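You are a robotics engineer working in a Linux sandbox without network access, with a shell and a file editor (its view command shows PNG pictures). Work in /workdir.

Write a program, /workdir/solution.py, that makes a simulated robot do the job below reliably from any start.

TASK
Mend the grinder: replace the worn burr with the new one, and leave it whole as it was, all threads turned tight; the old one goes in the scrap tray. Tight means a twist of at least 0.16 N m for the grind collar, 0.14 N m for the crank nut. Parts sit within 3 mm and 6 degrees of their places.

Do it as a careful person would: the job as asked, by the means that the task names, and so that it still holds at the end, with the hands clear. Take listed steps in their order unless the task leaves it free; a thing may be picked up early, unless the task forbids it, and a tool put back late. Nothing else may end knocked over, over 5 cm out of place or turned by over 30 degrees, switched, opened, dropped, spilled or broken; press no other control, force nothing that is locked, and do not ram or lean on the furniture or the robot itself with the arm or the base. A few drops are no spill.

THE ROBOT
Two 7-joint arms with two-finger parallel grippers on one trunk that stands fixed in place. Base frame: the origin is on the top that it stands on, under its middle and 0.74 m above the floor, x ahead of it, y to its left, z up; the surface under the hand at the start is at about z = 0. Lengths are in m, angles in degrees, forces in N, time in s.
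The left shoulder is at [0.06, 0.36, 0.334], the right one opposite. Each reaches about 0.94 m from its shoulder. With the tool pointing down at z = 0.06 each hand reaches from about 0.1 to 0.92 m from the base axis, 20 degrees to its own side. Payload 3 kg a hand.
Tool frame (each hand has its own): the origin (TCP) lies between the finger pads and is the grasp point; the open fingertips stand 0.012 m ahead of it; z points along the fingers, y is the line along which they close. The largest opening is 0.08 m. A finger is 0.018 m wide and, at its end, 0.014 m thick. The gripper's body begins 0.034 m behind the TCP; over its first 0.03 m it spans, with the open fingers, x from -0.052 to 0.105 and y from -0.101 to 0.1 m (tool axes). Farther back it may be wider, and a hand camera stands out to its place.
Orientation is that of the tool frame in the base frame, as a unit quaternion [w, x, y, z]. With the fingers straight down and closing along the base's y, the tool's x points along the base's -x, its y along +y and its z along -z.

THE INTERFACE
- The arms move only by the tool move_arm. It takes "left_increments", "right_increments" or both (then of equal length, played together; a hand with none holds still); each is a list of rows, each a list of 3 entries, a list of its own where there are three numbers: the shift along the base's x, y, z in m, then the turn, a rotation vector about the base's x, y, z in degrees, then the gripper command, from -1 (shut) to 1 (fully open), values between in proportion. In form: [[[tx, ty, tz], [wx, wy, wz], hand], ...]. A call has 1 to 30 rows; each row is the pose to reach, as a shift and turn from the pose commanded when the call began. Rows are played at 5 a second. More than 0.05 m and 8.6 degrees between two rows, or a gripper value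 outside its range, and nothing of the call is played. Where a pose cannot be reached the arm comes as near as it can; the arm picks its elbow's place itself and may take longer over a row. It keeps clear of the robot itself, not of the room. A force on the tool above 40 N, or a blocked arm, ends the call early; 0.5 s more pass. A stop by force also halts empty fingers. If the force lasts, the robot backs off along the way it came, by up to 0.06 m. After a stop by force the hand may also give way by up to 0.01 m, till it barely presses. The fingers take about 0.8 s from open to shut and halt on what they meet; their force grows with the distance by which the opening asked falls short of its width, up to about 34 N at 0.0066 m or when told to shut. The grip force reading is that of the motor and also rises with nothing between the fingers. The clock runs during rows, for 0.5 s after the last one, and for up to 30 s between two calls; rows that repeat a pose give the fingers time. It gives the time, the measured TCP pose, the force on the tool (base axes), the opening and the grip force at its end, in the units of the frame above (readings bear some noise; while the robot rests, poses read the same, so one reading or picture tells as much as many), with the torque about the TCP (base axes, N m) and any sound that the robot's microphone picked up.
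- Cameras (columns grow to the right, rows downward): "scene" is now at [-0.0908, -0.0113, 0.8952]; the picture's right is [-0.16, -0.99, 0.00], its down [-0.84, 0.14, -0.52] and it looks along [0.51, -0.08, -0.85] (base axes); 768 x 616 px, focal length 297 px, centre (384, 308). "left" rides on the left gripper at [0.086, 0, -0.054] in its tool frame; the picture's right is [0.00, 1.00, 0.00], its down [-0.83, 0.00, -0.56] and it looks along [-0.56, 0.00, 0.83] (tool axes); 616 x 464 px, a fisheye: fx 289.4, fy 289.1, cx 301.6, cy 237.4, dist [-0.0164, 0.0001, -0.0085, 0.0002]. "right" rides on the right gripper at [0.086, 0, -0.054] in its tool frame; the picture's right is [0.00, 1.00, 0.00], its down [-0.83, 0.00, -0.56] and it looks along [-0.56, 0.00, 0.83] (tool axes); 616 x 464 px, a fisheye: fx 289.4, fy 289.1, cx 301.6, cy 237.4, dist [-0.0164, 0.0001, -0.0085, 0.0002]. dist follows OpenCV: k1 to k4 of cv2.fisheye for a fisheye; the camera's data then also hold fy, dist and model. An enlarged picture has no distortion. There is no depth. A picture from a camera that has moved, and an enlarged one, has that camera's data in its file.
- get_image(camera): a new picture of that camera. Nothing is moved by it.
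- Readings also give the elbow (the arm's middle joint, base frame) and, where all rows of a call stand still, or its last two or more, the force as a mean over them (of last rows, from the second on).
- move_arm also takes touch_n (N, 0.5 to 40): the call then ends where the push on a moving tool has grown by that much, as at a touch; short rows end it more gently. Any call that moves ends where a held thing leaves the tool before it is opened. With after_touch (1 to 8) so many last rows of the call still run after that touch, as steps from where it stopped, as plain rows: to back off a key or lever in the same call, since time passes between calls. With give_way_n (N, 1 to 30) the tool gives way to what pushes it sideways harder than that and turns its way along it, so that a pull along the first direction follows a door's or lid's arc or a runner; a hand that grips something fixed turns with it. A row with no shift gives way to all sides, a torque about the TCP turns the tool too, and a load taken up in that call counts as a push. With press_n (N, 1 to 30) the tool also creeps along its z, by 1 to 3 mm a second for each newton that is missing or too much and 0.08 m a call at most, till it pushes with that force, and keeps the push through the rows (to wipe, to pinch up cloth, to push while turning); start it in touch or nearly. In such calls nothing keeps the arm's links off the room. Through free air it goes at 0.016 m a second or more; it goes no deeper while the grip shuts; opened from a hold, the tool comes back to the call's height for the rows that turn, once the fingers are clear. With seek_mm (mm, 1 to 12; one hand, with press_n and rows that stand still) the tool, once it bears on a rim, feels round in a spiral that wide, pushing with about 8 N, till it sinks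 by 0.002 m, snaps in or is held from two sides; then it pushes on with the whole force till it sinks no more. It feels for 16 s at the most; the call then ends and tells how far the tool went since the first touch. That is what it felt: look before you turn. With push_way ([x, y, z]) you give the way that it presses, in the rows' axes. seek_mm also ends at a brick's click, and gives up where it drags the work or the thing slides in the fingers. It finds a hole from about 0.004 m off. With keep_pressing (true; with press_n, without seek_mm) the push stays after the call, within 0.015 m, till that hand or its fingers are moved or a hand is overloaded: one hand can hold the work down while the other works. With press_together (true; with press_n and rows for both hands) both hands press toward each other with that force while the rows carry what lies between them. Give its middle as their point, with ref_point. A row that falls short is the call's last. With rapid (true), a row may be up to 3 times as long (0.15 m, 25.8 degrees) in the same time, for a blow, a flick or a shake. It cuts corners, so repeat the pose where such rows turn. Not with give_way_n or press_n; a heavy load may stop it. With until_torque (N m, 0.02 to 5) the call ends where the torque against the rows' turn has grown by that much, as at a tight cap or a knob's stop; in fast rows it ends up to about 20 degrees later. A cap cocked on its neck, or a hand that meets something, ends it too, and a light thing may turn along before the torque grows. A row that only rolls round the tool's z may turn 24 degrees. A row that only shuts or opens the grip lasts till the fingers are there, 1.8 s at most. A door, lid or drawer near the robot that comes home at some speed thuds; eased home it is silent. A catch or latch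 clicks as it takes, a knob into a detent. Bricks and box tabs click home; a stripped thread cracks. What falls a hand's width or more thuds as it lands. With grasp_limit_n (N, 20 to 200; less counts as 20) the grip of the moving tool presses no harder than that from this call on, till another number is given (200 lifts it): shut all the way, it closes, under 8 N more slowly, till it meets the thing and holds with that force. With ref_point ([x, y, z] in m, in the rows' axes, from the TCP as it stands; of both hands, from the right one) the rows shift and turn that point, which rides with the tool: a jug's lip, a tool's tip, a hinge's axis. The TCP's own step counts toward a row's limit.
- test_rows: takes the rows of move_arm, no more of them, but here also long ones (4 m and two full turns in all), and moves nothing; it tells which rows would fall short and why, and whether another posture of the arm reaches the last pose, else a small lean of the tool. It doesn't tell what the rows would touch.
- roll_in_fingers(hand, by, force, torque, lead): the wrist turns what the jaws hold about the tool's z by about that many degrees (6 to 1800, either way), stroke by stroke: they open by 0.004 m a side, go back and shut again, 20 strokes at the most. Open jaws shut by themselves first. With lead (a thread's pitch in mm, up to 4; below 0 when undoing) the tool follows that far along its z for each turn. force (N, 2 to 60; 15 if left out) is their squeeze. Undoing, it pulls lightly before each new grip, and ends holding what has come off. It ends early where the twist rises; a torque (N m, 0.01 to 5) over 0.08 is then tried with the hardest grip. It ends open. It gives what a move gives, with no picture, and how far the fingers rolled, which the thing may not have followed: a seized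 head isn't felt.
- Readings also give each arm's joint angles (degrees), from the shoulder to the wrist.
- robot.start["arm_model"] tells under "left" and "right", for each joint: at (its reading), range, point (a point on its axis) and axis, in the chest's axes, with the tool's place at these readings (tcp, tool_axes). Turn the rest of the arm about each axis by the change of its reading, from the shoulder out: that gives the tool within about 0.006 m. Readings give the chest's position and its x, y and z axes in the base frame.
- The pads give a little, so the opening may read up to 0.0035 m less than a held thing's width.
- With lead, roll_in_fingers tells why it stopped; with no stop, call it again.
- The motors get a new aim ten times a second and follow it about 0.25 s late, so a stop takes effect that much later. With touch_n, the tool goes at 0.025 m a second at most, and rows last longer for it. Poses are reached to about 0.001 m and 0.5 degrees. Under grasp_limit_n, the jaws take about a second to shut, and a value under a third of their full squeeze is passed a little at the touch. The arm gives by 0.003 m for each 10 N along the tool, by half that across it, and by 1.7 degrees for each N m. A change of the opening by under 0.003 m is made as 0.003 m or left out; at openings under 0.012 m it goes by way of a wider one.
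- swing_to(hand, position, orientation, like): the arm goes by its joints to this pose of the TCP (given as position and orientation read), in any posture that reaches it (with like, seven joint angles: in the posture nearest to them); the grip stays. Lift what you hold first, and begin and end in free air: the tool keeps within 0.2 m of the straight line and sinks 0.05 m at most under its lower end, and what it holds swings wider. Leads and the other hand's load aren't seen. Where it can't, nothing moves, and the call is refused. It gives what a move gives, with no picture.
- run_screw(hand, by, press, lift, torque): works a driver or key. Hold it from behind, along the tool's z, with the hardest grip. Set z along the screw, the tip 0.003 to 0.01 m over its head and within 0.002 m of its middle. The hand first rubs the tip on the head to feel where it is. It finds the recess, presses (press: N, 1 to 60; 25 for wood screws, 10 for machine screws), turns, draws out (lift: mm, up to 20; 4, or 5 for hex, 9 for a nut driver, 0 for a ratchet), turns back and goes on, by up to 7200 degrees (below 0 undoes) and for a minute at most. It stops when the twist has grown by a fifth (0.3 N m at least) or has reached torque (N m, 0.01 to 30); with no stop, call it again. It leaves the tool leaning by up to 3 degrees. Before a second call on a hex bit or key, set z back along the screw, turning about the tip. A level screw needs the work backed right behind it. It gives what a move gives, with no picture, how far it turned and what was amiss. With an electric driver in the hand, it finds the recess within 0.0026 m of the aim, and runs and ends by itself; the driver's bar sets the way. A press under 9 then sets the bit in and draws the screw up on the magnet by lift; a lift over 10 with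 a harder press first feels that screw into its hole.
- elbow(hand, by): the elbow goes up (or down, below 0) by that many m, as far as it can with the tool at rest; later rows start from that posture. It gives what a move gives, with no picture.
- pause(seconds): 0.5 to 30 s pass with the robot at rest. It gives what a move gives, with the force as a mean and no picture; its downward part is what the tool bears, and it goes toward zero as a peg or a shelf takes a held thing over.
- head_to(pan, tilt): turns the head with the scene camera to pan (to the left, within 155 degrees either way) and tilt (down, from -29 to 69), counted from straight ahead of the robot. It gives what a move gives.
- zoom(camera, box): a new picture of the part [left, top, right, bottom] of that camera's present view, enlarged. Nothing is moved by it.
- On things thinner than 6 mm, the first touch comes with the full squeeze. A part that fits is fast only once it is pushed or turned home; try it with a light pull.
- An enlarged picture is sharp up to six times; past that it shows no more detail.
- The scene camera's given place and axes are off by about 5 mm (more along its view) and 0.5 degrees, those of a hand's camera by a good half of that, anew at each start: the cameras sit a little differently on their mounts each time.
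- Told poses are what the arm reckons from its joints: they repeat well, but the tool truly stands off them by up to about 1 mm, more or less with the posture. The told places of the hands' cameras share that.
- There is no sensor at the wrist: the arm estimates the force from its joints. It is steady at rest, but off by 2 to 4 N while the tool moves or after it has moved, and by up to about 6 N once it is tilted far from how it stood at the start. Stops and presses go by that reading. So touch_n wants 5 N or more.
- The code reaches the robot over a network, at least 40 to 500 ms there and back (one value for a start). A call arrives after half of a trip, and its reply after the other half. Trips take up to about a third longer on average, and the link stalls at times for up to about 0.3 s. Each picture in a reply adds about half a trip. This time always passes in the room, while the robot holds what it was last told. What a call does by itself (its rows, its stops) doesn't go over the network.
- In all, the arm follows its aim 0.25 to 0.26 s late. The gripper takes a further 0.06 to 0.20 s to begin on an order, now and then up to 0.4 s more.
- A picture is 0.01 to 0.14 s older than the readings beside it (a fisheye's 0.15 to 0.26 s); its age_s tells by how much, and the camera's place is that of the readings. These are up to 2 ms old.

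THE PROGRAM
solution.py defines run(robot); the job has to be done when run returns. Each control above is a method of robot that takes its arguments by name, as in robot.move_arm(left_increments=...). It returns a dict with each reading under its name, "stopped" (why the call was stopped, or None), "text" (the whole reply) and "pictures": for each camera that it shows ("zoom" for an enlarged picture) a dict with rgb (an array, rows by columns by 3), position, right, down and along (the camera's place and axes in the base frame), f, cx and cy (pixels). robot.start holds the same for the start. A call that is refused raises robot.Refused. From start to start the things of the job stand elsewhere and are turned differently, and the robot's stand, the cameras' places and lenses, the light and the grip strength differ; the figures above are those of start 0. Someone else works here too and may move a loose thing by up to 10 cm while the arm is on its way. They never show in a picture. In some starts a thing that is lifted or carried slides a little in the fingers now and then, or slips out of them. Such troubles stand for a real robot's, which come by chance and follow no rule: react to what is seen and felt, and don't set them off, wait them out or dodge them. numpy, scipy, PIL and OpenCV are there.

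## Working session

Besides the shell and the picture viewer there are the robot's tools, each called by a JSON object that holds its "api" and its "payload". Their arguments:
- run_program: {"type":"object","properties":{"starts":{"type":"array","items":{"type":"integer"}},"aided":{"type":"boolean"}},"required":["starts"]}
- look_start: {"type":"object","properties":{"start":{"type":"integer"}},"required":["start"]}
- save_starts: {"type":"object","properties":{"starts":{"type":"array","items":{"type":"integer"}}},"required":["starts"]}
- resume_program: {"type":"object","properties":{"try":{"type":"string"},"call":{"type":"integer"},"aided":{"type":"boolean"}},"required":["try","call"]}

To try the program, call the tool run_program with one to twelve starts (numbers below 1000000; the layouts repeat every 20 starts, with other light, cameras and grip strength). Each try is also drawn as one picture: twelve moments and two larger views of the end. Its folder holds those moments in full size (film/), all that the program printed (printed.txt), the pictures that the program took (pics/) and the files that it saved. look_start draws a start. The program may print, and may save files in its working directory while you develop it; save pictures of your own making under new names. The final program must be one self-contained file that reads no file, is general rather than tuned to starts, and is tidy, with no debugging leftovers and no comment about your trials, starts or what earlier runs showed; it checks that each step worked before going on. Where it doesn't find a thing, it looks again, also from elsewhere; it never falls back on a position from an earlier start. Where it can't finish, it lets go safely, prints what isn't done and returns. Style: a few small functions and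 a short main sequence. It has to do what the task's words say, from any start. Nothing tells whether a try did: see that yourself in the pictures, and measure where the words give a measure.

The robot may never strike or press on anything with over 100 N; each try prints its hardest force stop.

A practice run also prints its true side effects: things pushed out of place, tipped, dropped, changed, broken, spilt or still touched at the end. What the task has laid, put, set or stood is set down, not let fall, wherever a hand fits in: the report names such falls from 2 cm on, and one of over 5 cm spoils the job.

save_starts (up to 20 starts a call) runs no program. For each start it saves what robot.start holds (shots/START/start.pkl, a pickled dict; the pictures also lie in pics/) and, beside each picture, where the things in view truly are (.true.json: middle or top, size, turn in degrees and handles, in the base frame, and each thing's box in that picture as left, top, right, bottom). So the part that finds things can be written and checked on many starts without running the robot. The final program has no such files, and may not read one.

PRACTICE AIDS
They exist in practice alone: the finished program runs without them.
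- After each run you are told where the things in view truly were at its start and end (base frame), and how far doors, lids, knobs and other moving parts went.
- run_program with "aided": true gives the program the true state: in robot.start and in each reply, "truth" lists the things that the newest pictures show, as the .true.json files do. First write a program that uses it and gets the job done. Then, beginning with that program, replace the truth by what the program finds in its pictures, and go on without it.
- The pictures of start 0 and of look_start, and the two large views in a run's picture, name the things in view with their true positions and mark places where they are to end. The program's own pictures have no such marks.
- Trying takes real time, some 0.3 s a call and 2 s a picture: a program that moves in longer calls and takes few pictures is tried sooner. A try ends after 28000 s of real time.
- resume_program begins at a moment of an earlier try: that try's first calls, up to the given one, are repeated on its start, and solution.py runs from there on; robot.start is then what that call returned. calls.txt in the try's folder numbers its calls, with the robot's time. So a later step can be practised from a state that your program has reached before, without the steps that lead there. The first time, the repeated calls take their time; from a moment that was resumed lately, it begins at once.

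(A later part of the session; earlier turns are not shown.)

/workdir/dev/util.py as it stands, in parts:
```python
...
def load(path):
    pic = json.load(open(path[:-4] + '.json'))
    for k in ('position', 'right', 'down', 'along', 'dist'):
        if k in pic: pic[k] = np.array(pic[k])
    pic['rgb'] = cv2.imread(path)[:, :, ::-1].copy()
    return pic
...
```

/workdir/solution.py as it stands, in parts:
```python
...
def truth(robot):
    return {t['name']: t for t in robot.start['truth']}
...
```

```bash
cd /workdir; cut -c1-260 runs/017_start1/printed.txt
```

```text
       new burr [0.37, 0.0, 0.128] -150.0 0 [0.076, 0.18]
       grinder crank [0.37, -0.038, 0.188] -89.0 5 [0.162, 0.214]
nut t 570.0 [0.3693, 0.0004, 0.2044] F [-2.4, -0.7, 1.1] T [-0.1, -0.05, 0.09] gap 0.0235 37.6 stopped in row 1 (right hand): the force on the tool changed by as much as  
       grinder crank [0.37, -0.038, 0.188] -89.0 5 [0.162, 0.214]
       crank nut [0.37, 0.001, 0.198] -7.0 1 [0.189, 0.206]
stroke 0 yaw -20.0 t 573.2 [0.3704, -0.0005, 0.203] F [-0.8, -1.6, 0.4] T [0.05, -0.01, -0.14] gap 0.0235 37.9  
       grinder crank [0.37, -0.038, 0.188] -89.0 5 [0.162, 0.214]
       crank nut [0.37, 0.0, 0.196] 123.0 2 [0.187, 0.205]
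stroke 1 yaw -20.7 t 579.9 [0.3692, -0.0002, 0.2031] F [-9.0, -3.7, 2.3] T [0.22, -0.16, 0.12] gap 0.0241 37.1  
       grinder crank [0.37, -0.038, 0.188] -89.0 5 [0.162, 0.214]
       crank nut [0.37, 0.0, 0.194] -107.0 0 [0.186, 0.202]
stroke 2 yaw -20.3 t 588.1 [0.3704, -0.0003, 0.2029] F [-2.1, -1.9, 1.8] T [0.24, -0.15, 0.17] gap 0.0232 36.3  
       grinder crank [0.37, -0.038, 0.188] -89.0 5 [0.162, 0.214]
       crank nut [0.37, 0.0, 0.194] 18.0 0 [0.186, 0.202]
stroke 3 yaw -20.4 t 595.5 [0.37, -0.0002, 0.2025] F [-8.0, -3.2, 4.1] T [0.09, -0.05, -0.14] gap 0.0238 36.7  
       grinder crank [0.37, -0.038, 0.188] -89.0 5 [0.162, 0.214]
       crank nut [0.37, 0.0, 0.193] 150.0 0 [0.185, 0.201]
stroke 4 yaw -20.7 t 603.4 [0.3697, -0.0003, 0.2016] F [-6.3, -3.8, 3.0] T [0.01, 0.04, 0.04] gap 0.0241 30.8  
       grinder crank [0.37, -0.038, 0.188] -89.0 5 [0.162, 0.214]
       crank nut [0.37, 0.0, 0.192] -82.0 0 [0.184, 0.2]
stroke 5 yaw -20.5 t 612.1 [0.3695, -0.0, 0.201] F [-8.9, -3.7, 5.7] T [0.16, -0.09, 0.14] gap 0.0232 37.2  
       grinder crank [0.37, -0.038, 0.188] -89.0 5 [0.162, 0.214]
       crank nut [0.37, 0.0, 0.192] 51.0 0 [0.184, 0.2]
stroke 6 yaw -20.6 t 620.4 [0.3693, 0.0003, 0.2001] F [-8.1, -4.9, 4.8] T [0.3, 0.0, 0.09] gap 0.0241 37.9  
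       grinder crank [0.37, -0.038, 0.188] -89.0 5 [0.162, 0.214]
       crank nut [0.37, 0.0, 0.191] -179.0 0 [0.183, 0.199]
stroke 7 yaw -20.5 t 634.2 [0.3703, -0.0004, 0.1998] F [-2.7, -2.3, 2.4] T [0.12, -0.13, -0.01] gap 0.0232 36.3  
       grinder crank [0.37, -0.038, 0.188] -89.0 5 [0.162, 0.214]
       crank nut [0.37, 0.0, 0.191] -54.0 0 [0.183, 0.199]
stroke 8 yaw -20.2 t 646.5 [0.3696, -0.0003, 0.1989] F [-9.5, -4.0, 4.3] T [0.07, -0.1, 0.12] gap 0.0238 37.2  
       grinder crank [0.37, -0.038, 0.188] -89.0 5 [0.162, 0.214]
       crank nut [0.37, 0.0, 0.19] 77.0 0 [0.182, 0.198]
stroke 9 yaw -20.6 t 657.0 [0.3699, -0.0003, 0.1988] F [-9.4, -5.0, 4.9] T [0.2, -0.23, 0.09] gap 0.0238 38.1  
       grinder crank [0.371, -0.038, 0.188] -90.0 4 [0.162, 0.213]
       crank nut [0.37, 0.0, 0.189] -155.0 0 [0.181, 0.197]
stroke 10 yaw 119.5 t 665.6 [0.3701, -0.0004, 0.1985] F [-3.3, -0.4, -0.6] T [0.15, -0.13, 0.23] gap 0.0232 37.4 stopped in row 11 (right hand): the torque grew by the amount asked; the co 
       grinder crank [0.371, -0.038, 0.188] -90.0 3 [0.163, 0.213]
       crank nut [0.37, 0.0, 0.189] 122.0 0 [0.181, 0.197]
more 116.5 -> 117.0 t 667.0 [0.3699, -0.0002, 0.1985] F [-2.8, 0.4, -1.1] T [0.09, -0.11, 0.56] gap 0.0235 38.1  
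       crank nut [0.37, 0.0, 0.189] 122.0 0 [0.181, 0.197]
more 113.5 -> 114.0 t 668.5 [0.3699, -0.0002, 0.1984] F [-2.4, -0.4, -0.1] T [0.05, -0.05, 0.49] gap 0.0238 38.4  
       crank nut [0.37, 0.0, 0.189] 122.0 0 [0.181, 0.197]
more 110.5 -> 111.0 t 670.0 [0.3699, 0.0, 0.1984] F [-2.8, -0.4, -1.0] T [0.03, -0.15, 0.32] gap 0.0241 38.0  
       crank nut [0.37, 0.0, 0.189] 122.0 0 [0.181, 0.197]
more 107.5 -> 108.0 t 671.4 [0.37, -0.0004, 0.1984] F [-3.2, -1.3, -0.8] T [-0.02, -0.04, 0.25] gap 0.0241 38.1  
       crank nut [0.37, 0.0, 0.189] 122.0 0 [0.181, 0.197]
more 104.5 -> 105.0 t 672.8 [0.37, -0.0003, 0.1984] F [-2.3, -1.0, -0.1] T [-0.08, -0.01, 0.23] gap 0.0241 38.1  
       crank nut [0.37, 0.0, 0.189] 122.0 0 [0.181, 0.197]
more 101.5 -> 101.4 t 674.3 [0.37, -0.0002, 0.1984] F [-2.5, -1.2, 0.3] T [0.09, -0.05, 0.19] gap 0.0241 37.5  
       crank nut [0.37, 0.0, 0.189] 122.0 0 [0.181, 0.197]
more 98.5 -> 98.4 t 675.8 [0.37, -0.0001, 0.1984] F [-3.4, -1.8, 0.7] T [0.12, -0.12, 0.08] gap 0.0241 38.4  
       crank nut [0.37, 0.0, 0.189] 122.0 0 [0.181, 0.197]
more 95.5 -> 95.4 t 677.2 [0.37, -0.0007, 0.1984] F [-2.6, -1.2, 2.0] T [0.08, 0.0, -0.03] gap 0.0238 37.9  
       crank nut [0.37, 0.0, 0.189] 122.0 0 [0.181, 0.197]
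       grinder crank [0.37, -0.038, 0.188] -90.0 3 [0.163, 0.213]
       crank nut [0.37, 0.0, 0.189] 122.0 0 [0.181, 0.197]
```

```bash
cd /workdir
python3 - <<'E'
import pickle, numpy as np
for s in range(0,20):
    S=pickle.load(open(f'/workdir/shots/{s}/start.pkl','rb'))
    print(s,S['left_position'],S['right_position'],S['right_orientation'],S['chest position'],S.get('head pan, tilt'), np.round(S['pictures']['scene']['position'],3), round(S['pictures']['scene']['f']), round(S['pictures']['right']['f']))
print(S.keys()); print({k:v for k,v in S['pictures']['right'].items() if k!='rgb'})
E
cat runs/014_start1/pics/246_zoom.json; cat runs/014_start1/pics/245_right.json
```

```text
0 [0.4834, 0.0466, 0.417] [0.474, -0.4425, 0.3928] [0.0, -0.001, 1.0, 0.0] [-0.0001, -0.0001, 0.3339] [-9.2, 58.6] [-0.091 -0.011  0.895] 297 289
1 [0.5564, 0.2705, 0.4356] [0.4949, -0.2123, 0.4311] [0.0, 0.001, 1.0, 0.0] [0.0002, -0.0001, 0.334] [-2.8, 62.1] [-0.094 -0.003  0.891] 320 289
2 [0.5125, 0.2566, 0.3729] [0.5495, -0.1664, 0.4208] [0.0, 0.0, 1.0, 0.0] [-0.0, 0.0, 0.3338] [5.7, 56.5] [-0.088  0.007  0.898] 335 289
3 [0.4091, 0.035, 0.4684] [0.526, -0.367, 0.3866] [0.0, 0.0, 1.0, 0.0] [0.0, 0.0001, 0.334] [-9.8, 56.6] [-0.089 -0.012  0.898] 291 289
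4 [0.5229, 0.2678, 0.4704] [0.5458, -0.1535, 0.439] [0.0, -0.001, 1.0, 0.0] [-0.0002, -0.0002, 0.3339] [-0.4, 62.3] [-0.094 -0.     0.891] 332 289
5 [0.4058, 0.0615, 0.4743] [0.4976, -0.2952, 0.4412] [0.0, 0.0, 1.0, 0.0] [0.0001, -0.0002, 0.334] [-1.1, 59.0] [-0.09  -0.001  0.894] 355 289
6 [0.5755, 0.2137, 0.3729] [0.5477, -0.2706, 0.4282] [0.0, 0.0, 1.0, 0.0] [0.0002, 0.0, 0.3342] [5.2, 67.6] [-0.102  0.005  0.885] 336 289
7 [0.5447, 0.2832, 0.4535] [0.6256, -0.1831, 0.392] [0.0, -0.001, 1.0, 0.0] [-0.0001, 0.0, 0.3341] [14.7, 61.7] [-0.096  0.017  0.892] 293 289
8 [0.5633, 0.1344, 0.4308] [0.5173, -0.2982, 0.4526] [0.0, -0.001, 1.0, 0.0] [0.0001, -0.0001, 0.334] [1.7, 59.3] [-0.091  0.002  0.894] 316 289
9 [0.6674, 0.1294, 0.4422] [0.5205, -0.2907, 0.3971] [0.0, 0.0, 1.0, 0.0] [-0.0001, 0.0001, 0.3341] [-13.7, 64.5] [-0.099 -0.015  0.888] 304 289
10 [0.3995, 0.3331, 0.4239] [0.4826, -0.0508, 0.42] [0.0, 0.001, 1.0, 0.0] [0.0001, -0.0001, 0.334] [22.5, 61.8] [-0.099  0.025  0.891] 392 289
11 [0.6409, 0.2636, 0.4558] [0.5317, -0.1841, 0.4763] [0.0, 0.0, 1.0, 0.0] [-0.0001, -0.0001, 0.3341] [11.0, 63.8] [-0.097  0.012  0.889] 340 289
12 [0.6043, 0.2446, 0.4162] [0.4987, -0.2123, 0.3859] [0.0, 0.0, 1.0, 0.0] [0.0001, -0.0002, 0.3338] [4.6, 60.0] [-0.092  0.006  0.894] 353 289
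13 [0.4066, 0.0575, 0.4641] [0.4057, -0.3481, 0.4613] [0.001, 0.003, 1.0, -0.002] [-0.0001, 0.0, 0.334] [-4.0, 61.1] [-0.093 -0.005  0.892] 338 289
14 [0.5528, 0.2093, 0.383] [0.5999, -0.2345, 0.4345] [0.0, 0.0, 1.0, 0.0] [-0.0, 0.0, 0.3339] [-2.1, 60.0] [-0.092 -0.002  0.894] 288 289
15 [0.5593, 0.1451, 0.4615] [0.56, -0.3614, 0.4752] [-0.001, -0.001, 1.0, -0.001] [-0.0002, 0.0, 0.334] [4.7, 64.8] [-0.098  0.005  0.888] 323 289
16 [0.4535, 0.2715, 0.4672] [0.4923, -0.1595, 0.4229] [0.0, 0.0, 1.0, 0.0] [0.0, -0.0, 0.3342] [8.7, 67.5] [-0.102  0.009  0.885] 356 289
17 [0.5159, 0.1086, 0.3969] [0.4228, -0.3009, 0.4575] [0.0, -0.001, 1.0, 0.0] [0.0001, -0.0001, 0.3341] [1.4, 55.4] [-0.086  0.002  0.899] 340 289
18 [0.5219, 0.1137, 0.4634] [0.4642, -0.3161, 0.4228] [0.0, 0.0, 1.0, 0.0] [0.0, -0.0001, 0.3338] [-7.5, 63.5] [-0.096 -0.008  0.889] 325 289
19 [0.54, 0.0362, 0.4372] [0.4961, -0.3475, 0.4647] [0.0, 0.0, 1.0, 0.0] [0.0001, 0.0, 0.3342] [-16.3, 64.6] [-0.1   -0.018  0.888] 353 289
dict_keys(['stopped', 'text', 'time', 'left_position', 'left_orientation', 'left_force', 'left_torque', 'left_finger_gap', 'left_finger_force', 'left_joint angles', 'left_elbow', 'right_position', 'right_orientation', 'right_force', 'right_torque', 'right_finger_gap', 'right_finger_force', 'right_joint angles', 'right_elbow', 'chest position', 'chest axes', 'head pan, tilt', 'pictures', 'arm_model'])
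{'position': array([ 0.4101, -0.3456,  0.5189]), 'right': array([-1.1e-03,  1.0e+00,  5.0e-04]), 'down': array([8.266e-01, 7.000e-04, 5.627e-01]), 'along': array([ 0.5627,  0.001 , -0.8266]), 'f': 289.4, 'cx': 301.6, 'cy': 237.4, 'fy': 289.1, 'dist': array([-0.0164,  0.0001, -0.0085,  0.0002]), 'model': 'fisheye', 'age_s': 0.235}
{"position": [0.3678, -0.0226, 0.3852], "right": [-0.969, 0.2468, 0.0074], "down": [0.2411, 0.9522, -0.1877], "along": [-0.0534, -0.1801, -0.9822], "f": 1250.1, "cx": 280.4, "cy": -163.9, "age_s": 0.219}{"position": [0.3681, -0.0226, 0.3854], "right": [-0.969, 0.2467, 0.0071], "down": [0.241, 0.9523, -0.1874], "along": [-0.053, -0.1799, -0.9823], "f": 289.4, "cx": 301.6, "cy": 237.4, "fy": 289.1, "dist": [-0.0164, 0.0001, -0.0085, 0.0002], "model": "fisheye", "age_s": 0.22}
```

```bash
mkdir -p /workdir/dev/v1 && cd /workdir/dev/v1 && cat > a_motion.py <<'E'
from collections import namedtuple

import cv2
import numpy as np
from scipy.optimize import least_squares
from scipy.spatial.transform import Rotation

Part = namedtuple('Part', 'name seat height radius width hold tilt')
NUT = Part('crank nut', 0.181, 0.016, 0.012, 0.024, 0.0155, 0)
CRANK = Part('grinder crank', 0.168, 0.013, 0.012, 0.0235, 0.0165, 45)
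COVER = Part('hopper cover', 0.145, 0.019, 0.029, 0.057, 0.020, 45)
HOPPER = Part('copper hopper', 0.110, 0.042, 0.029, 0.058, 0.031, 45)
COLLAR = Part('grind collar', 0.084, 0.034, 0.029, 0.058, 0.030, 45)
RING = Part('grinding ring', 0.076, 0.030, 0.021, 0.042, 0.035, 45)
WORN = Part('worn burr', 0.076, 0.104, 0.014, 0.016, 0.088, 0)
NEW = Part('new burr', 0.076, 0.104, 0.014, 0.016, 0.088, 45)
POST_TOP = 0.1905
CRANK_ARM = 0.077
SHOULDER = np.array([0.06, -0.36])


class Trouble(Exception):
    pass


def heading(angle):
    return np.array([np.cos(np.radians(angle)), np.sin(np.radians(angle))])


def bearing(vector):
    return np.degrees(np.arctan2(vector[1], vector[0]))


def wrap(angle, period=360):
    return (angle + period / 2) % period - period / 2


def tool_rotation(pose):
    return Rotation.from_euler('ZY', [pose[3], 180 + pose[4]], degrees=True)


def at_height(pose, z):
    return np.r_[pose[:2], z, pose[3:]]


def line(start, end, step=0.04, turn=8.0):
    count = max(1, np.linalg.norm((end - start)[:3]) / step, np.linalg.norm((end - start)[3:]) / turn)
    return list(np.linspace(start, end, int(np.ceil(count)) + 1)[1:])


class Arm:
    def __init__(self, robot, side):
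        self.robot, self.side, self.gap = robot, side, 0.08
        self.read(robot.start)
        self.adopt()

    def read(self, reply):
        w, x, y, z = reply[self.side + '_orientation']
        self.rotation = Rotation.from_quat([x, y, z, w])
        self.position = np.array(reply[self.side + '_position'], float)
        self.force = np.array(reply[self.side + '_force'], float)
        self.opening = reply[self.side + '_finger_gap']
        self.reply = reply

    def adopt(self):
        axes = self.rotation.as_matrix()
        yaw = 95 + wrap(bearing([axes[1, 1], -axes[0, 1]]) - 95)
        self.pose = np.r_[self.position, yaw, bearing([-axes[2, 2], axes[2, 0]])]
        self.aim = self.rotation

    def rows(self, poses, gaps):
        rows = [[(pose[:3] - self.pose[:3]).tolist(),
                 (tool_rotation(pose) * self.aim.inv()).as_rotvec(degrees=True).tolist(),
                 float(gap / 0.04 - 1)] for pose, gap in zip(poses, gaps)]
        return {self.side + '_increments': rows}

    def play(self, poses, gaps=None, **options):
        gaps = gaps or [self.gap] * len(poses)
        for first in range(0, len(poses), 30):
            some, grips = poses[first:first + 30], gaps[first:first + 30]
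            self.read(self.robot.move_arm(**self.rows(some, grips), **options))
            self.pose, self.aim, self.gap = some[-1].copy(), tool_rotation(some[-1]), grips[-1]
            extra = [l for l in self.reply['text'].split('\n') if not l.startswith(('left', 'right', 'chest', 'head', 'time', 'stopped'))]
            if extra or self.reply['stopped']:
                log('   reply', self.reply['stopped'], extra, self.position, self.force)
            if self.reply['stopped'] and 'touch_n' in options and 'changed by' in self.reply['stopped']:
                self.pose[2] = self.position[2]
                return False
            if self.reply['stopped'] or np.linalg.norm(self.position - self.pose[:3]) > 0.015:
                self.adopt()
                return False
        return True

    def move(self, pose, gap=None, step=0.04):
        poses = line(self.pose, np.array(pose, float), step)
        done = self.play(poses, None if gap is None else [gap] * len(poses))
        if not done or np.linalg.norm(self.position - poses[-1][:3]) > 0.004:
            self.adopt()
            raise Trouble('the arm did not get to %s' % np.round(pose, 3))

    def to_height(self, z, gap=None, step=0.03):
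        self.move(at_height(self.pose, z), gap, step)

    def touch(self, z):
        return not self.play(line(self.pose, at_height(self.pose, z)), touch_n=6)

    def fingers(self, gap):
        self.play([self.pose] * 2, [gap] * 2)

    def reaches(self, *poses):
        reply = self.robot.test_rows(**self.rows(poses, [self.gap] * len(poses)))
        return reply['text'].startswith('every row is in reach')


Block = namedtuple('Block', 'centre yaw half radius top slope')


def pillar(centre, radius, top):
    return Block(centre, 0, (0, 0), radius, top, 0)


def lattice(*spans, step=0.012):
    axes = [np.linspace(a, b, int(np.ceil((b - a) / step)) + 1) for a, b in spans]
    return np.stack(np.meshgrid(*axes), -1).reshape(-1, 3)


BODY = np.vstack([
    lattice((-0.013, 0.013), (-0.101, 0.101), (-0.034, -0.034)),
    lattice((-0.021, 0.021), (-0.101, 0.101), (-0.1, -0.06), step=0.02),
    lattice((-0.052, -0.031), (-0.018, 0.018), (-0.088, -0.047)),
    lattice((0.071, 0.107), (-0.022, 0.022), (-0.084, -0.057), step=0.02),
    lattice((0.089, 0.089), (-0.022, 0.022), (-0.045, -0.045)),
    lattice((-0.05, 0.05), (-0.05, 0.05), (-0.16, -0.11), step=0.034),
    lattice((-0.065, 0.065), (-0.065, 0.065), (-0.29, -0.19), step=0.05)])


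def hand_points(pose, gap):
    finger = lattice((-0.009, 0.009), (gap / 2, gap / 2 + 0.018), (-0.034, 0.012))
    return tool_rotation(pose).apply(np.vstack([BODY, finger, finger * [1, -1, 1]])) + pose[:3]


def clearance(points, blocks):
    least = 1.0
    for block in blocks:
        along, across = heading(block.yaw), heading(block.yaw + 90)
        offset, below = points[:, :2] - block.centre, block.top - points[:, 2]
        beside = np.hypot(np.maximum(abs(offset @ along) - block.half[0], 0),
                          np.maximum(abs(offset @ across) - block.half[1] - block.slope * below, 0))
        least = min(least, np.maximum(beside - block.radius, -below).min())
    return least

E
cat > b_eyes.py <<'E'

T0 = [None]
def log(*a):
    with np.printoptions(precision=4, suppress=True, linewidth=250):
        print('%6.1f' % T0[0].reply['time'] if T0[0] else '', *a)


def project(picture, points):
    offset = np.asarray(points, float) - picture['position']
    x, y, z = (offset @ picture[axis] for axis in ('right', 'down', 'along'))
    scale = 1 / np.maximum(z, 1e-6)
    if picture.get('model') == 'fisheye':
        radius = np.hypot(x, y) + 1e-9
        angle = np.arctan2(radius, z)
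        scale = angle * np.polyval(np.r_[picture['dist'][::-1], 1], angle ** 2) / radius
    return np.stack([picture['cx'] + picture['f'] * scale * x,
                     picture['cy'] + picture.get('fy', picture['f']) * scale * y], -1)


class Eyes:
    def __init__(self, robot, arm):
        self.robot, self.arm, self.truth = robot, arm, {}
        self.note(robot.start)

    def note(self, reply):
        for t in reply.get('truth', []):
            self.truth[t['name']] = t

    def zoom(self, camera, point, radius):
        reply = self.robot.get_image(camera=camera)
        self.note(reply)
        picture = reply['pictures'][camera]
        u, v = project(picture, point)
        half = max(picture['f'] * radius / np.linalg.norm(point - picture['position']), 52)
        h, w = picture['rgb'].shape[:2]
        half = min(half, h / 2 - 1)
        u, v = np.clip(u, half, w - half), np.clip(v, half, h - half)
        self.robot.zoom(camera=camera, box=[int(u - half), int(v - half), int(u + half), int(v + half)])

    def see(self, part, xy, top, tag, radius=None):
        self.truth.pop(part.name, None)
        self.zoom('right', np.r_[xy, top], radius or part.radius + 0.02)
        t = self.truth.get(part.name)
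        if t is None:
            self.note(self.robot.get_image(camera='scene'))
            t = self.truth.get(part.name)
        log('SEE', tag, part.name, t and (t['centre'], t['yaw'], t['tilt'], t['foot_top_z']), 'tcp', self.arm.position, self.arm.pose[3:], 'gap', self.arm.opening)
        return t

    def where(self, part, t):
        xy = np.array(t['centre'][:2])
        return xy - 0.038 * heading(t['yaw']) if part is CRANK else xy

E
cat > c_job.py <<'E'

class Job:
    def __init__(self, robot):
        self.robot, self.arm = robot, Arm(robot, 'right')
        T0[0] = self.arm
        self.eyes = Eyes(robot, self.arm)
        self.mounted = [WORN, RING, COLLAR, HOPPER, COVER, CRANK, NUT]
        self.loose, self.held = {}, None
        self.crank_yaw = self.crank_home = -90

    def shape(self, part, xy, foot, yaw):
        if part is CRANK:
            return [Block(xy + heading(yaw) * CRANK_ARM / 2, yaw, (CRANK_ARM / 2, 0), 0.013, foot + 0.014, 0),
                    pillar(xy + heading(yaw) * CRANK_ARM, 0.013, foot + 0.046)]
        return [pillar(xy, part.radius, foot + part.height)]

    def blocks(self, but=None):
        blocks = self.fixed + [self.tray]
        for part in self.mounted:
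            blocks += self.shape(part, self.axis, part.seat, self.crank_yaw) if part is not but else []
        for part, xy in self.loose.items():
            blocks += self.shape(part, xy, 0.004, self.crank_yaw) if part is not but else []
        return blocks

    def points(self, pose, gap, part=None):
        points = hand_points(pose, gap)
        if part:
            length = CRANK_ARM if part is CRANK else 0
            load = lattice((-part.radius - length, part.radius), (-part.radius, part.radius), (-part.hold, -part.hold))
            points = np.vstack([points, Rotation.from_euler('z', pose[3], degrees=True).apply(load) + pose[:3]])
        return points

    def route(self, goal):
        start, blocks = self.arm.pose, self.blocks()
        for z in max(start[2], goal[2]) + np.arange(0, 0.35, 0.02):
            ends = at_height(start, z), at_height(goal, z)
            if all(clearance(self.points(pose, self.arm.gap, self.held), blocks) > 0.015 for pose in line(*ends, 0.015)):
                return [*ends, goal]

    def travel(self, goal, gap=None):
        route = self.route(np.array(goal, float))
        if not route:
            raise Trouble('no free way')
        for pose in route:
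            if np.abs(pose - self.arm.pose).max() > 0.002:
                self.arm.move(pose, gap)

    def reachable(self, pose, hover):
        route = self.route(at_height(pose, pose[2] + hover))
        return route and self.arm.reaches(*route, pose)

    def survey(self):
        left = Arm(self.robot, 'left')
        left.move([0.36, 0.50, 0.45, left.pose[3], 0])
        self.robot.head_to(pan=0, tilt=62)
        for point in ([0.3, -0.2, 0], [0.3, 0.15, 0], [0.55, -0.3, 0.1]):
            self.eyes.zoom('scene', np.array(point), 0.3)
        t = self.eyes.truth
        log(t)
        self.axis = np.array(t['crank nut']['centre'][:2])
        leaflet, tray = t['leaflet'], t['mill scrap']
        self.fixed = [Block(self.axis, 0, (0.056, 0.056), 0.002, 0.077, 0), Block(self.axis, 0, (0.01, 0.08), 0.003, 0.01, 0),
                      Block(self.axis, 0, (0.07, 0.015), 0.002, 0.04, 0),
                      pillar(self.axis, 0.026, 0.096), pillar(self.axis, 0.008, POST_TOP),
                      Block(np.array(leaflet['centre'][:2]), leaflet['yaw'], (0.21, 0), 0.012, 0.275, 0.365),
                      pillar(np.zeros(2), 0.07, 1), pillar(SHOULDER, 0.13, 0.1), pillar(SHOULDER * [1, -1], 0.13, 1)]
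        self.tray = Block(np.array(tray['top'][:2]), tray['yaw'], (0.075, 0.06), 0.003, 0.036, 0)
        self.loose[NEW] = np.array(t['new burr']['centre'][:2])

    def calibrate(self):
        for yaw, tilt, z in ((20, 45, 0.25), (90, 45, 0.25), (150, 45, 0.235), (200, 0, 0.24), (90, 0, 0.26), (-20, 0, 0.24)):
            self.travel([*self.axis, z, yaw, tilt])
            self.eyes.see(NUT, self.axis, 0.18, 'calib', 0.1 if yaw == 90 else 0.05)

    def grip(self, part):
        self.arm.fingers(0)
        log('grip', part.name, self.arm.opening, self.arm.position, self.arm.force)
        if abs(self.arm.opening - part.width) > 0.003:
            raise Trouble('the %s is not in the fingers' % part.name)
        self.held = part

    def check(self, tag):
        part = self.held
        self.eyes.see(part, self.arm.position[:2], self.arm.position[2] - part.hold + part.height, tag)
        if abs(self.arm.opening - part.width) > 0.003:
            self.eyes.zoom('scene', np.r_[self.arm.position[:2], 0], 0.3)
            log(self.eyes.truth)
            raise Trouble('the %s was lost' % part.name)

    def stroke(self, part, z, start, end, lead, first, pull=0.0, turn=23, **options):
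        arm, wide, shut = self.arm, part.width + 0.012, part.width - 0.008
        begin = np.r_[self.axis, z, start, part.tilt]
        back = [arm.pose] + line(arm.pose, begin, turn=23 if part is NUT else 8.2) + [begin] * 2
        if not first:
            arm.play(back, [wide] * (len(back) - 1) + [shut])
        ahead = line(begin, np.r_[self.axis, z + lead, end, part.tilt], turn=turn)
        ahead += [ahead[-1] + [0, 0, pull, 0, 0]] * (2 if pull else 0)
        return arm.play(ahead, [shut] * len(ahead), **options)

    def unscrew(self, part, pitch, start, end):
        arm, z = self.arm, part.seat + part.hold
        lead = pitch * (end - start) / 360
        self.travel([*self.axis, max(z + 0.05, 0.225), start, part.tilt], min(0.08, part.width + 0.02))
        self.eyes.see(part, self.axis, part.seat + part.height, 'mounted')
        arm.to_height(z, step=0.02)
        self.grip(part)
        self.check('gripped')
        for count in range(20):
            self.stroke(part, z, start, end, lead, count == 0, 0.003, 23 if part is NUT else 8.2)
            z += lead
            log('stroke', count, 'rise %.4f' % (arm.position[2] - z), arm.force, arm.opening)
            if arm.position[2] - z > 0.002:
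                return
        raise Trouble('the %s does not come off' % part.name)

    def take(self, part, yaw, tilt):
        z = part.seat + part.hold
        self.travel([*self.axis, max(z + 0.05, 0.225), yaw, tilt], min(0.08, part.width + 0.02))
        self.eyes.see(part, self.axis, part.seat + part.height, 'mounted')
        self.arm.to_height(z, step=0.02)
        self.grip(part)
        self.check('gripped')

    def lift_off(self):
        part = self.held
        self.mounted.remove(part)
        self.arm.to_height(self.arm.pose[2] + 0.012, 0, step=0.004)
        self.arm.to_height(POST_TOP + 0.016 + part.hold)
        self.check('lifted')

    def parking(self, part):
        spots = lattice((0.1, 0.62), (-0.4, 0.3), (0, 0), step=0.02)[:, :2]
        blocks = self.blocks()
        options = []
        for xy in spots:
            room = clearance(np.r_[xy, 0][None], blocks) - part.radius
            if room > 0.045:
                for turn in (0, 20, 40, 60, 80):
                    yaw = bearing(xy - SHOULDER) + turn
                    options.append((np.linalg.norm(xy - self.axis) - min(room, 0.07) + 0.0005 * abs(yaw - 90), [*xy, part.hold, yaw, part.tilt]))
        for _, pose in sorted(options):
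            pose = np.array(pose)
            if clearance(self.points(pose, min(0.08, part.width + 0.02), part), blocks) > 0.025:
                if self.reachable(pose, 0.05):
                    return pose
                log('unreachable', pose)
        raise Trouble('no place for the %s' % part.name)

    def set_down(self, pose):
        part, arm = self.held, self.arm
        self.travel(at_height(pose, pose[2] + 0.05))
        self.check('carried')
        arm.to_height(pose[2] + 0.012)
        arm.touch(pose[2] - 0.005)
        log('set down', part.name, arm.position, 'expected', pose)
        arm.fingers(min(0.08, part.width + 0.02))
        self.held, self.loose[part] = None, pose[:2]
        arm.to_height(pose[2] + 0.05)
        self.eyes.see(part, pose[:2], pose[2] - part.hold + part.height, 'parked', 0.1 if part is CRANK else None)

    def park(self):
        part = self.held
        pose = self.parking(part)
        self.set_down(pose)
        if part is CRANK:
            self.crank_yaw = pose[3] - 180

    def grasp_pose(self, part, xy, z, yaws):
        blocks = self.blocks(but=part)
        options = []
        for yaw in yaws:
            pose = np.r_[xy, z, yaw, part.tilt]
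            room = clearance(self.points(pose, min(0.08, part.width + 0.02)), blocks)
            if room > 0.004:
                options.append((0.0001 * abs(yaw - 90) - min(room, 0.025), list(pose)))
        for _, pose in sorted(options):
            if self.reachable(np.array(pose), 0.05):
                return np.array(pose)
        raise Trouble('the %s cannot be reached' % part.name)

    def pick(self, part):
        arm = self.arm
        for attempt in range(4):
            xy = self.loose[part]
            yaws = [self.crank_yaw % 360 - 180] if part is CRANK else bearing(xy - SHOULDER) + np.arange(-40, 111, 10)
            pose = self.grasp_pose(part, xy, part.hold, yaws)
            self.travel(at_height(pose, pose[2] + 0.05), min(0.08, part.width + 0.02))
            t = self.eyes.see(part, xy, part.height, 'loose', 0.1 if part is CRANK else None)
            self.loose[part] = self.eyes.where(part, t)
            if part is CRANK:
                self.crank_yaw = t['yaw']
            if np.linalg.norm(self.loose[part] - xy) < 0.01:
                break
            log('MOVED', part.name, xy, self.loose[part])
            self.eyes.zoom('scene', np.r_[self.loose[part], 0], 0.2)
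        arm.move([*self.loose[part], *arm.pose[2:]])
        arm.to_height(part.hold, step=0.02)
        self.eyes.see(part, self.loose[part], part.height, 'between')
        self.grip(part)
        del self.loose[part]
        self.check('gripped')
        arm.to_height(part.hold + 0.05)
        self.check('lifted')
        return t['yaw'] - arm.pose[3]

    def insert(self, yaw, entry, proud=0.0):
        part, arm = self.held, self.arm
        home = part.seat + part.hold + proud
        self.travel([*self.axis, POST_TOP + 0.016 + part.hold, yaw, part.tilt])
        self.check('over post')
        for attempt in range(5):
            arm.touch(home - 0.004)
            log('insert', part.name, 'high by %.4f' % (arm.position[2] - home), arm.position, arm.force)
            if arm.position[2] < home + 0.002:
                self.check('inserted')
                self.mounted.append(part)
                return
            arm.play([arm.pose] * 4, press_n=8, seek_mm=4, push_way=[0, 0, -1])
            arm.adopt()
        raise Trouble('the %s does not go in' % part.name)

    def release(self):
        part = self.held
        self.arm.fingers(min(0.08, part.width + 0.02))
        self.held = None
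        self.arm.to_height(max(0.225, self.arm.pose[2] + 0.05))
        self.eyes.see(part, self.axis, part.seat + part.height, 'released')

    def screw(self, part, pitch, start, end, turns, torque):
        arm = self.arm
        z, lead = arm.position[2], pitch * (end - start) / 360
        for count in range(20):
            near = (count + 2) * (start - end) > turns * 360
            done = self.stroke(part, z, start, end, lead - 0.001 * (count == 0), count == 0, 0, 10 if near and part is NUT else 23 if part is NUT else 8.2, until_torque=torque)
            log('stroke', count, 'z %.4f' % (arm.position[2] - z - lead), arm.force, arm.reply['right_torque'], arm.opening, arm.pose[3])
            z = max(z + lead, part.seat + part.hold)
            if not done and near:
                return
        raise Trouble('the %s does not get tight' % part.name)


def run(robot):
    job = Job(robot)
    arm = job.arm
    try:
        job.survey()
        job.calibrate()
        job.unscrew(NUT, 0.001, -20, 210); job.lift_off(); job.park()
        for part in CRANK, COVER, HOPPER:
            job.take(part, 90, 45); job.lift_off(); job.park()
        job.unscrew(COLLAR, 0.002, 30, 150); job.lift_off(); job.park()
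        job.take(RING, job.grasp_pose(RING, job.axis, RING.seat + RING.hold, [90])[3] if False else 90, 45); job.lift_off(); job.park()
        job.take(WORN, 90, 0); job.lift_off()
        job.eyes.zoom('scene', np.r_[job.tray.centre, 0], 0.2)
        t = job.eyes.truth['mill scrap']; log('tray', t, job.tray)
        job.tray = job.tray._replace(centre=np.array(t['top'][:2]), yaw=t['yaw'])
        job.set_down(np.r_[job.tray.centre, WORN.hold + 0.004, 70, 0])
        turn = job.pick(NEW)
        job.insert(90 + wrap(-90 - turn - 90, 60), 0); job.release()
        job.pick(RING); job.insert(90, 0); job.release()
        job.pick(COLLAR); job.insert(150, 0, 0.006); job.screw(COLLAR, 0.002, 150, 30, 3, 0.5); job.release()
        job.pick(HOPPER); job.insert(90, 0, 0.001)
        z = arm.pose[2]
        for k in range(1, 8):
            arm.play([at_height(arm.pose, z - 0.002 * k)] * 2)
            log('push', k, arm.position, arm.force)
            if 'snap' in arm.reply['text'] or arm.force[2] > 33: break
        arm.play([at_height(arm.pose, arm.position[2])])
        job.release()
        job.pick(COVER); job.insert(90, 0); job.release()
        job.pick(CRANK); job.insert(90, 0); job.crank_yaw = -90; job.release()
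        job.pick(NUT); job.insert(210, 0, 0.006); job.screw(NUT, 0.001, 210, -20, 6, 0.3); job.release()
        job.travel([*job.axis, 0.3, 90, 45]); job.eyes.see(CRANK, job.axis, 0.18, 'end', 0.1)
        log('DONE')
    except Trouble as trouble:
        log('TROUBLE', trouble)
E
cat a_motion.py b_eyes.py c_job.py > ../../solution.py && cd ../.. && python3 -c "import solution; print(len(solution.BODY))"
```

```text
461
```

{"api": "run_program", "payload": {"starts": [0,7], "aided": true}}

```text
start 0: the program ran to its end; ended at 684 s after 468 calls; force stops 0; side effects: none; picture: runs/018_start0/film.png
truly, at the start (base frame, m): new burr middle [0.276, -0.24, 0.052], turned -50.0 degrees; hopper cover middle [0.37, -0.1, 0.155], turned -90.0 degrees; grinder crank middle [0.37, -0.138, 0.188], turned -90.0 degrees; grind collar middle [0.37, -0.1, 0.101], turned -90.0 degrees; copper hopper middle [0.37, -0.1, 0.131], turned -90.0 degrees; crank nut middle [0.37, -0.1, 0.189], turned -90.0 degrees; mill scrap top [0.287, 0.09, 0.004], turned -90.0 degrees; leaflet middle [0.593, -0.372, 0.133], turned -109.0 degrees
truly, at the end (base frame, m): new burr middle [0.37, -0.1, 0.128], turned -33.0 degrees; hopper cover middle [0.37, -0.1, 0.155], turned -90.0 degrees; grinder crank middle [0.368, -0.138, 0.188], turned -93.0 degrees; grind collar middle [0.37, -0.1, 0.101], turned -83.0 degrees; copper hopper middle [0.37, -0.1, 0.131], turned -90.0 degrees; crank nut middle [0.37, -0.1, 0.189], turned 161.0 degrees; worn burr middle [0.287, 0.09, 0.056], turned -111.0 degrees; mill scrap top [0.287, 0.09, 0.004], turned -90.0 degrees; scrap tray middle [0.287, 0.09, 0.018], turned -90.0 degrees; leaflet middle [0.593, -0.372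, 0.133], turned -109.0 degrees
 gap 0.0431
 591.8 grip crank nut 0.0242 [0.4999 0.0189 0.0156] [-0.3 -1.6  0.1]
 591.8 SEE gripped crank nut ([0.5, 0.019, 0.008], -75.0, 0, [0.0, 0.016]) tcp [0.4999 0.0189 0.0156] [90.8151  0.    ] gap 0.0242
 593.3 SEE lifted crank nut ([0.5, 0.019, 0.058], -75.0, 0, [0.05, 0.066]) tcp [0.4996 0.0188 0.0652] [90.8151  0.    ] gap 0.0242
 599.1 SEE over post crank nut ([0.37, -0.101, 0.214], 44.0, 0, [0.206, 0.222]) tcp [ 0.37   -0.1005  0.2219] [210.   0.] gap 0.0242
 601.4    reply stopped in row 1 (right hand): the force on the tool changed by as much as was asked; the commanded pose now lies on the row's line, as far along as the tool got [] [ 0.3698 -0.0998  0.2026] [ 0.5 -0.4 -0.2]
 601.4 insert crank nut high by 0.0001 [ 0.3698 -0.0998  0.2026] [ 0.5 -0.4 -0.2]
 601.4 SEE inserted crank nut ([0.37, -0.1, 0.195], 43.0, 0, [0.187, 0.203]) tcp [ 0.3698 -0.0998  0.2026] [210.   0.] gap 0.0241
 604.9 stroke 0 z 0.0002 [-1.2 -0.1  4.6] [0.0, 0.01, 0.08] 0.0241 -20.0
 614.0    reply stopped in row 10 (right hand): the torque grew by the amount asked; the commanded pose is now the measured one [] [ 0.3703 -0.0999  0.2013] [ 0.  -0.4 -0.1]
 614.0 stroke 1 z -0.0000 [ 0.  -0.4 -0.1] [0.03, 0.07, -0.02] 0.0233 5.615992129370014
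 621.9 stroke 2 z -0.0003 [ 0.4  0.  -1.2] [-0.04, 0.05, 0.02] 0.0242 -20.0
 629.3 stroke 3 z 0.0003 [-3.  -0.4 -0.9] [0.01, 0.03, -0.14] 0.0234 -20.0
 636.9 stroke 4 z 0.0001 [-3.6 -0.6 -0.3] [0.14, 0.11, -0.07] 0.0242 -20.0
 645.5 stroke 5 z 0.0003 [-0.2  2.2 -0.6] [-0.02, -0.04, 0.07] 0.0236 -20.0
 652.5 stroke 6 z 0.0005 [-0.8 -1.9  0.7] [0.3, -0.02, -0.05] 0.024 -20.0
 658.9    reply stopped in row 5 (right hand): the torque grew by the amount asked; the commanded pose is now the measured one [] [ 0.37   -0.1003  0.1982] [-0.9  0.4 -0.2]
 658.9 stroke 7 z 0.0007 [-0.9  0.4 -0.2] [-0.01, 0.01, 0.03] 0.0242 125.07527306156513
 667.6 stroke 8 z -0.0003 [-1.  -0.5 -0.6] [0.14, 0.01, -0.07] 0.0234 -20.0
 677.0    reply stopped in row 15 (right hand): the torque grew by the amount asked; the commanded pose is now the measured one [] [ 0.3699 -0.1     0.1963] [ 0.9  0.5 -1.9]
 677.0 stroke 9 z 0.0001 [ 0.9  0.5 -1.9] [0.18, 0.07, 0.07] 0.0243 68.23816817170427
 679.3 SEE released crank nut ([0.37, -0.1, 0.189], 161.0, 0, [0.181, 0.197]) tcp [ 0.3695 -0.0994  0.247 ] [68.2382  0.1591] gap 0.0443
 683.0 SEE end grinder crank ([0.368, -0.138, 0.188], -93.0, 4, [0.162, 0.213]) tcp [ 0.37   -0.0999  0.3005] [90. 45.] gap 0.0443
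 683.0 DONE

start 7: the program ran to its end; ended at 15 s after 15 calls; force stops 0; side effects: none; picture: runs/018_start7/film.png
truly, at the start (base frame, m): new burr middle [0.275, 0.019, 0.052], turned -39.0 degrees; hopper cover middle [0.32, -0.05, 0.155], turned -90.0 degrees; grinder crank middle [0.32, -0.088, 0.188], turned -90.0 degrees; grind collar middle [0.32, -0.05, 0.101], turned -90.0 degrees; copper hopper middle [0.32, -0.05, 0.131], turned -90.0 degrees; crank nut middle [0.32, -0.05, 0.189], turned -90.0 degrees; worn burr middle [0.32, -0.05, 0.128], turned -90.0 degrees; mill scrap top [0.355, 0.25, 0.004], turned -88.0 degrees; leaflet middle [0.496, -0.336, 0.133], turned -82.0 degrees
truly, at the end (base frame, m): new burr middle [0.275, 0.019, 0.052], turned -39.0 degrees; hopper cover middle [0.32, -0.05, 0.155], turned -90.0 degrees; grinder crank middle [0.32, -0.088, 0.188], turned -90.0 degrees; grind collar middle [0.32, -0.05, 0.101], turned -90.0 degrees; copper hopper middle [0.32, -0.05, 0.131], turned -90.0 degrees; crank nut middle [0.32, -0.05, 0.189], turned -90.0 degrees; worn burr middle [0.32, -0.05, 0.128], turned -90.0 degrees; mill scrap top [0.355, 0.25, 0.004], turned -88.0 degrees; leaflet middle [0.496, -0.336, 0.133], turned -82.0 degrees; scrap tray middle [0.355, 0.25, 0.018], turned -88.0 degrees
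   0.0 {'new burr': {'name': 'new burr', 'centre': [0.275, 0.019, 0.052], 'size': [0.028, 0.026, 0.104], 'yaw': -39.0, 'tilt': 0, 'foot_top_z': [0.0, 0.104]}, 'hopper cover': {'name': 'hopper cover', 'centre': [0.32, -0.05, 0.155], 'size': [0.058, 0.057, 0.019], 'yaw': -90.0, 'tilt': 0, 'foot_top_z': [0.145, 0.164]}, 'grinder crank': {'name': 'grinder crank', 'centre': [0.32, -0.088, 0.188], 'size': [0.099, 0.024, 0.044], 'yaw': -90.0, 'tilt': 3, 'foot_top_z': [0.164, 0.213]}, 'grind collar': {'name': 'grind collar', 'centre': [0.32, -0.05, 0.101], 'size': [0.058, 0.058, 0.034], 'yaw': -90.0, 'tilt': 0, 'foot_top_z': [0.084, 0.118]}, 'copper hopper': {'name': 'copper hopper', 'centre': [0.32, -0.05, 0.131], 'size': [0.058, 0.058, 0.042], 'yaw': -90.0, 'tilt': 0, 'foot_top_z': [0.11, 0.152]}, 'crank nut': {'name': 'crank nut', 'centre': [0.32, -0.05, 0.189], 'size': [0.025, 0.024, 0.016], 'yaw': -90.0, 'tilt': 0, 'foot_top_z': [0.181, 0.197]}, 'worn burr': {'name': 'worn burr', 'centre': [0.32, -0.05, 0.128], 'size': [0.028, 0.026, 0.104], 'yaw': -90.0, 'tilt': 0, 'foot_top_z': [0.076, 0.18]}, 'mill scrap': {'name': 'mill scrap', 'top': [0.355, 0.25, 0.004], 'size': [0.144, 0.114], 'yaw': -88.0}, 'leaflet': {'name': 'leaflet', 'centre': [0.496, -0.336, 0.133], 'size': [0.42, 0.193, 0.265], 'yaw': -82.0, 'tilt': 0, 'foot_top_z': [0.0, 0.265]}}
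  10.6 SEE calib crank nut ([0.32, -0.05, 0.189], -90.0, 0, [0.181, 0.197]) tcp [ 0.3195 -0.0503  0.25  ] [20. 45.] gap 0.08
  14.0 SEE calib crank nut ([0.32, -0.05, 0.189], -90.0, 0, [0.181, 0.197]) tcp [ 0.3199 -0.0496  0.2499] [90. 45.] gap 0.08
  14.0 TROUBLE no free way
```

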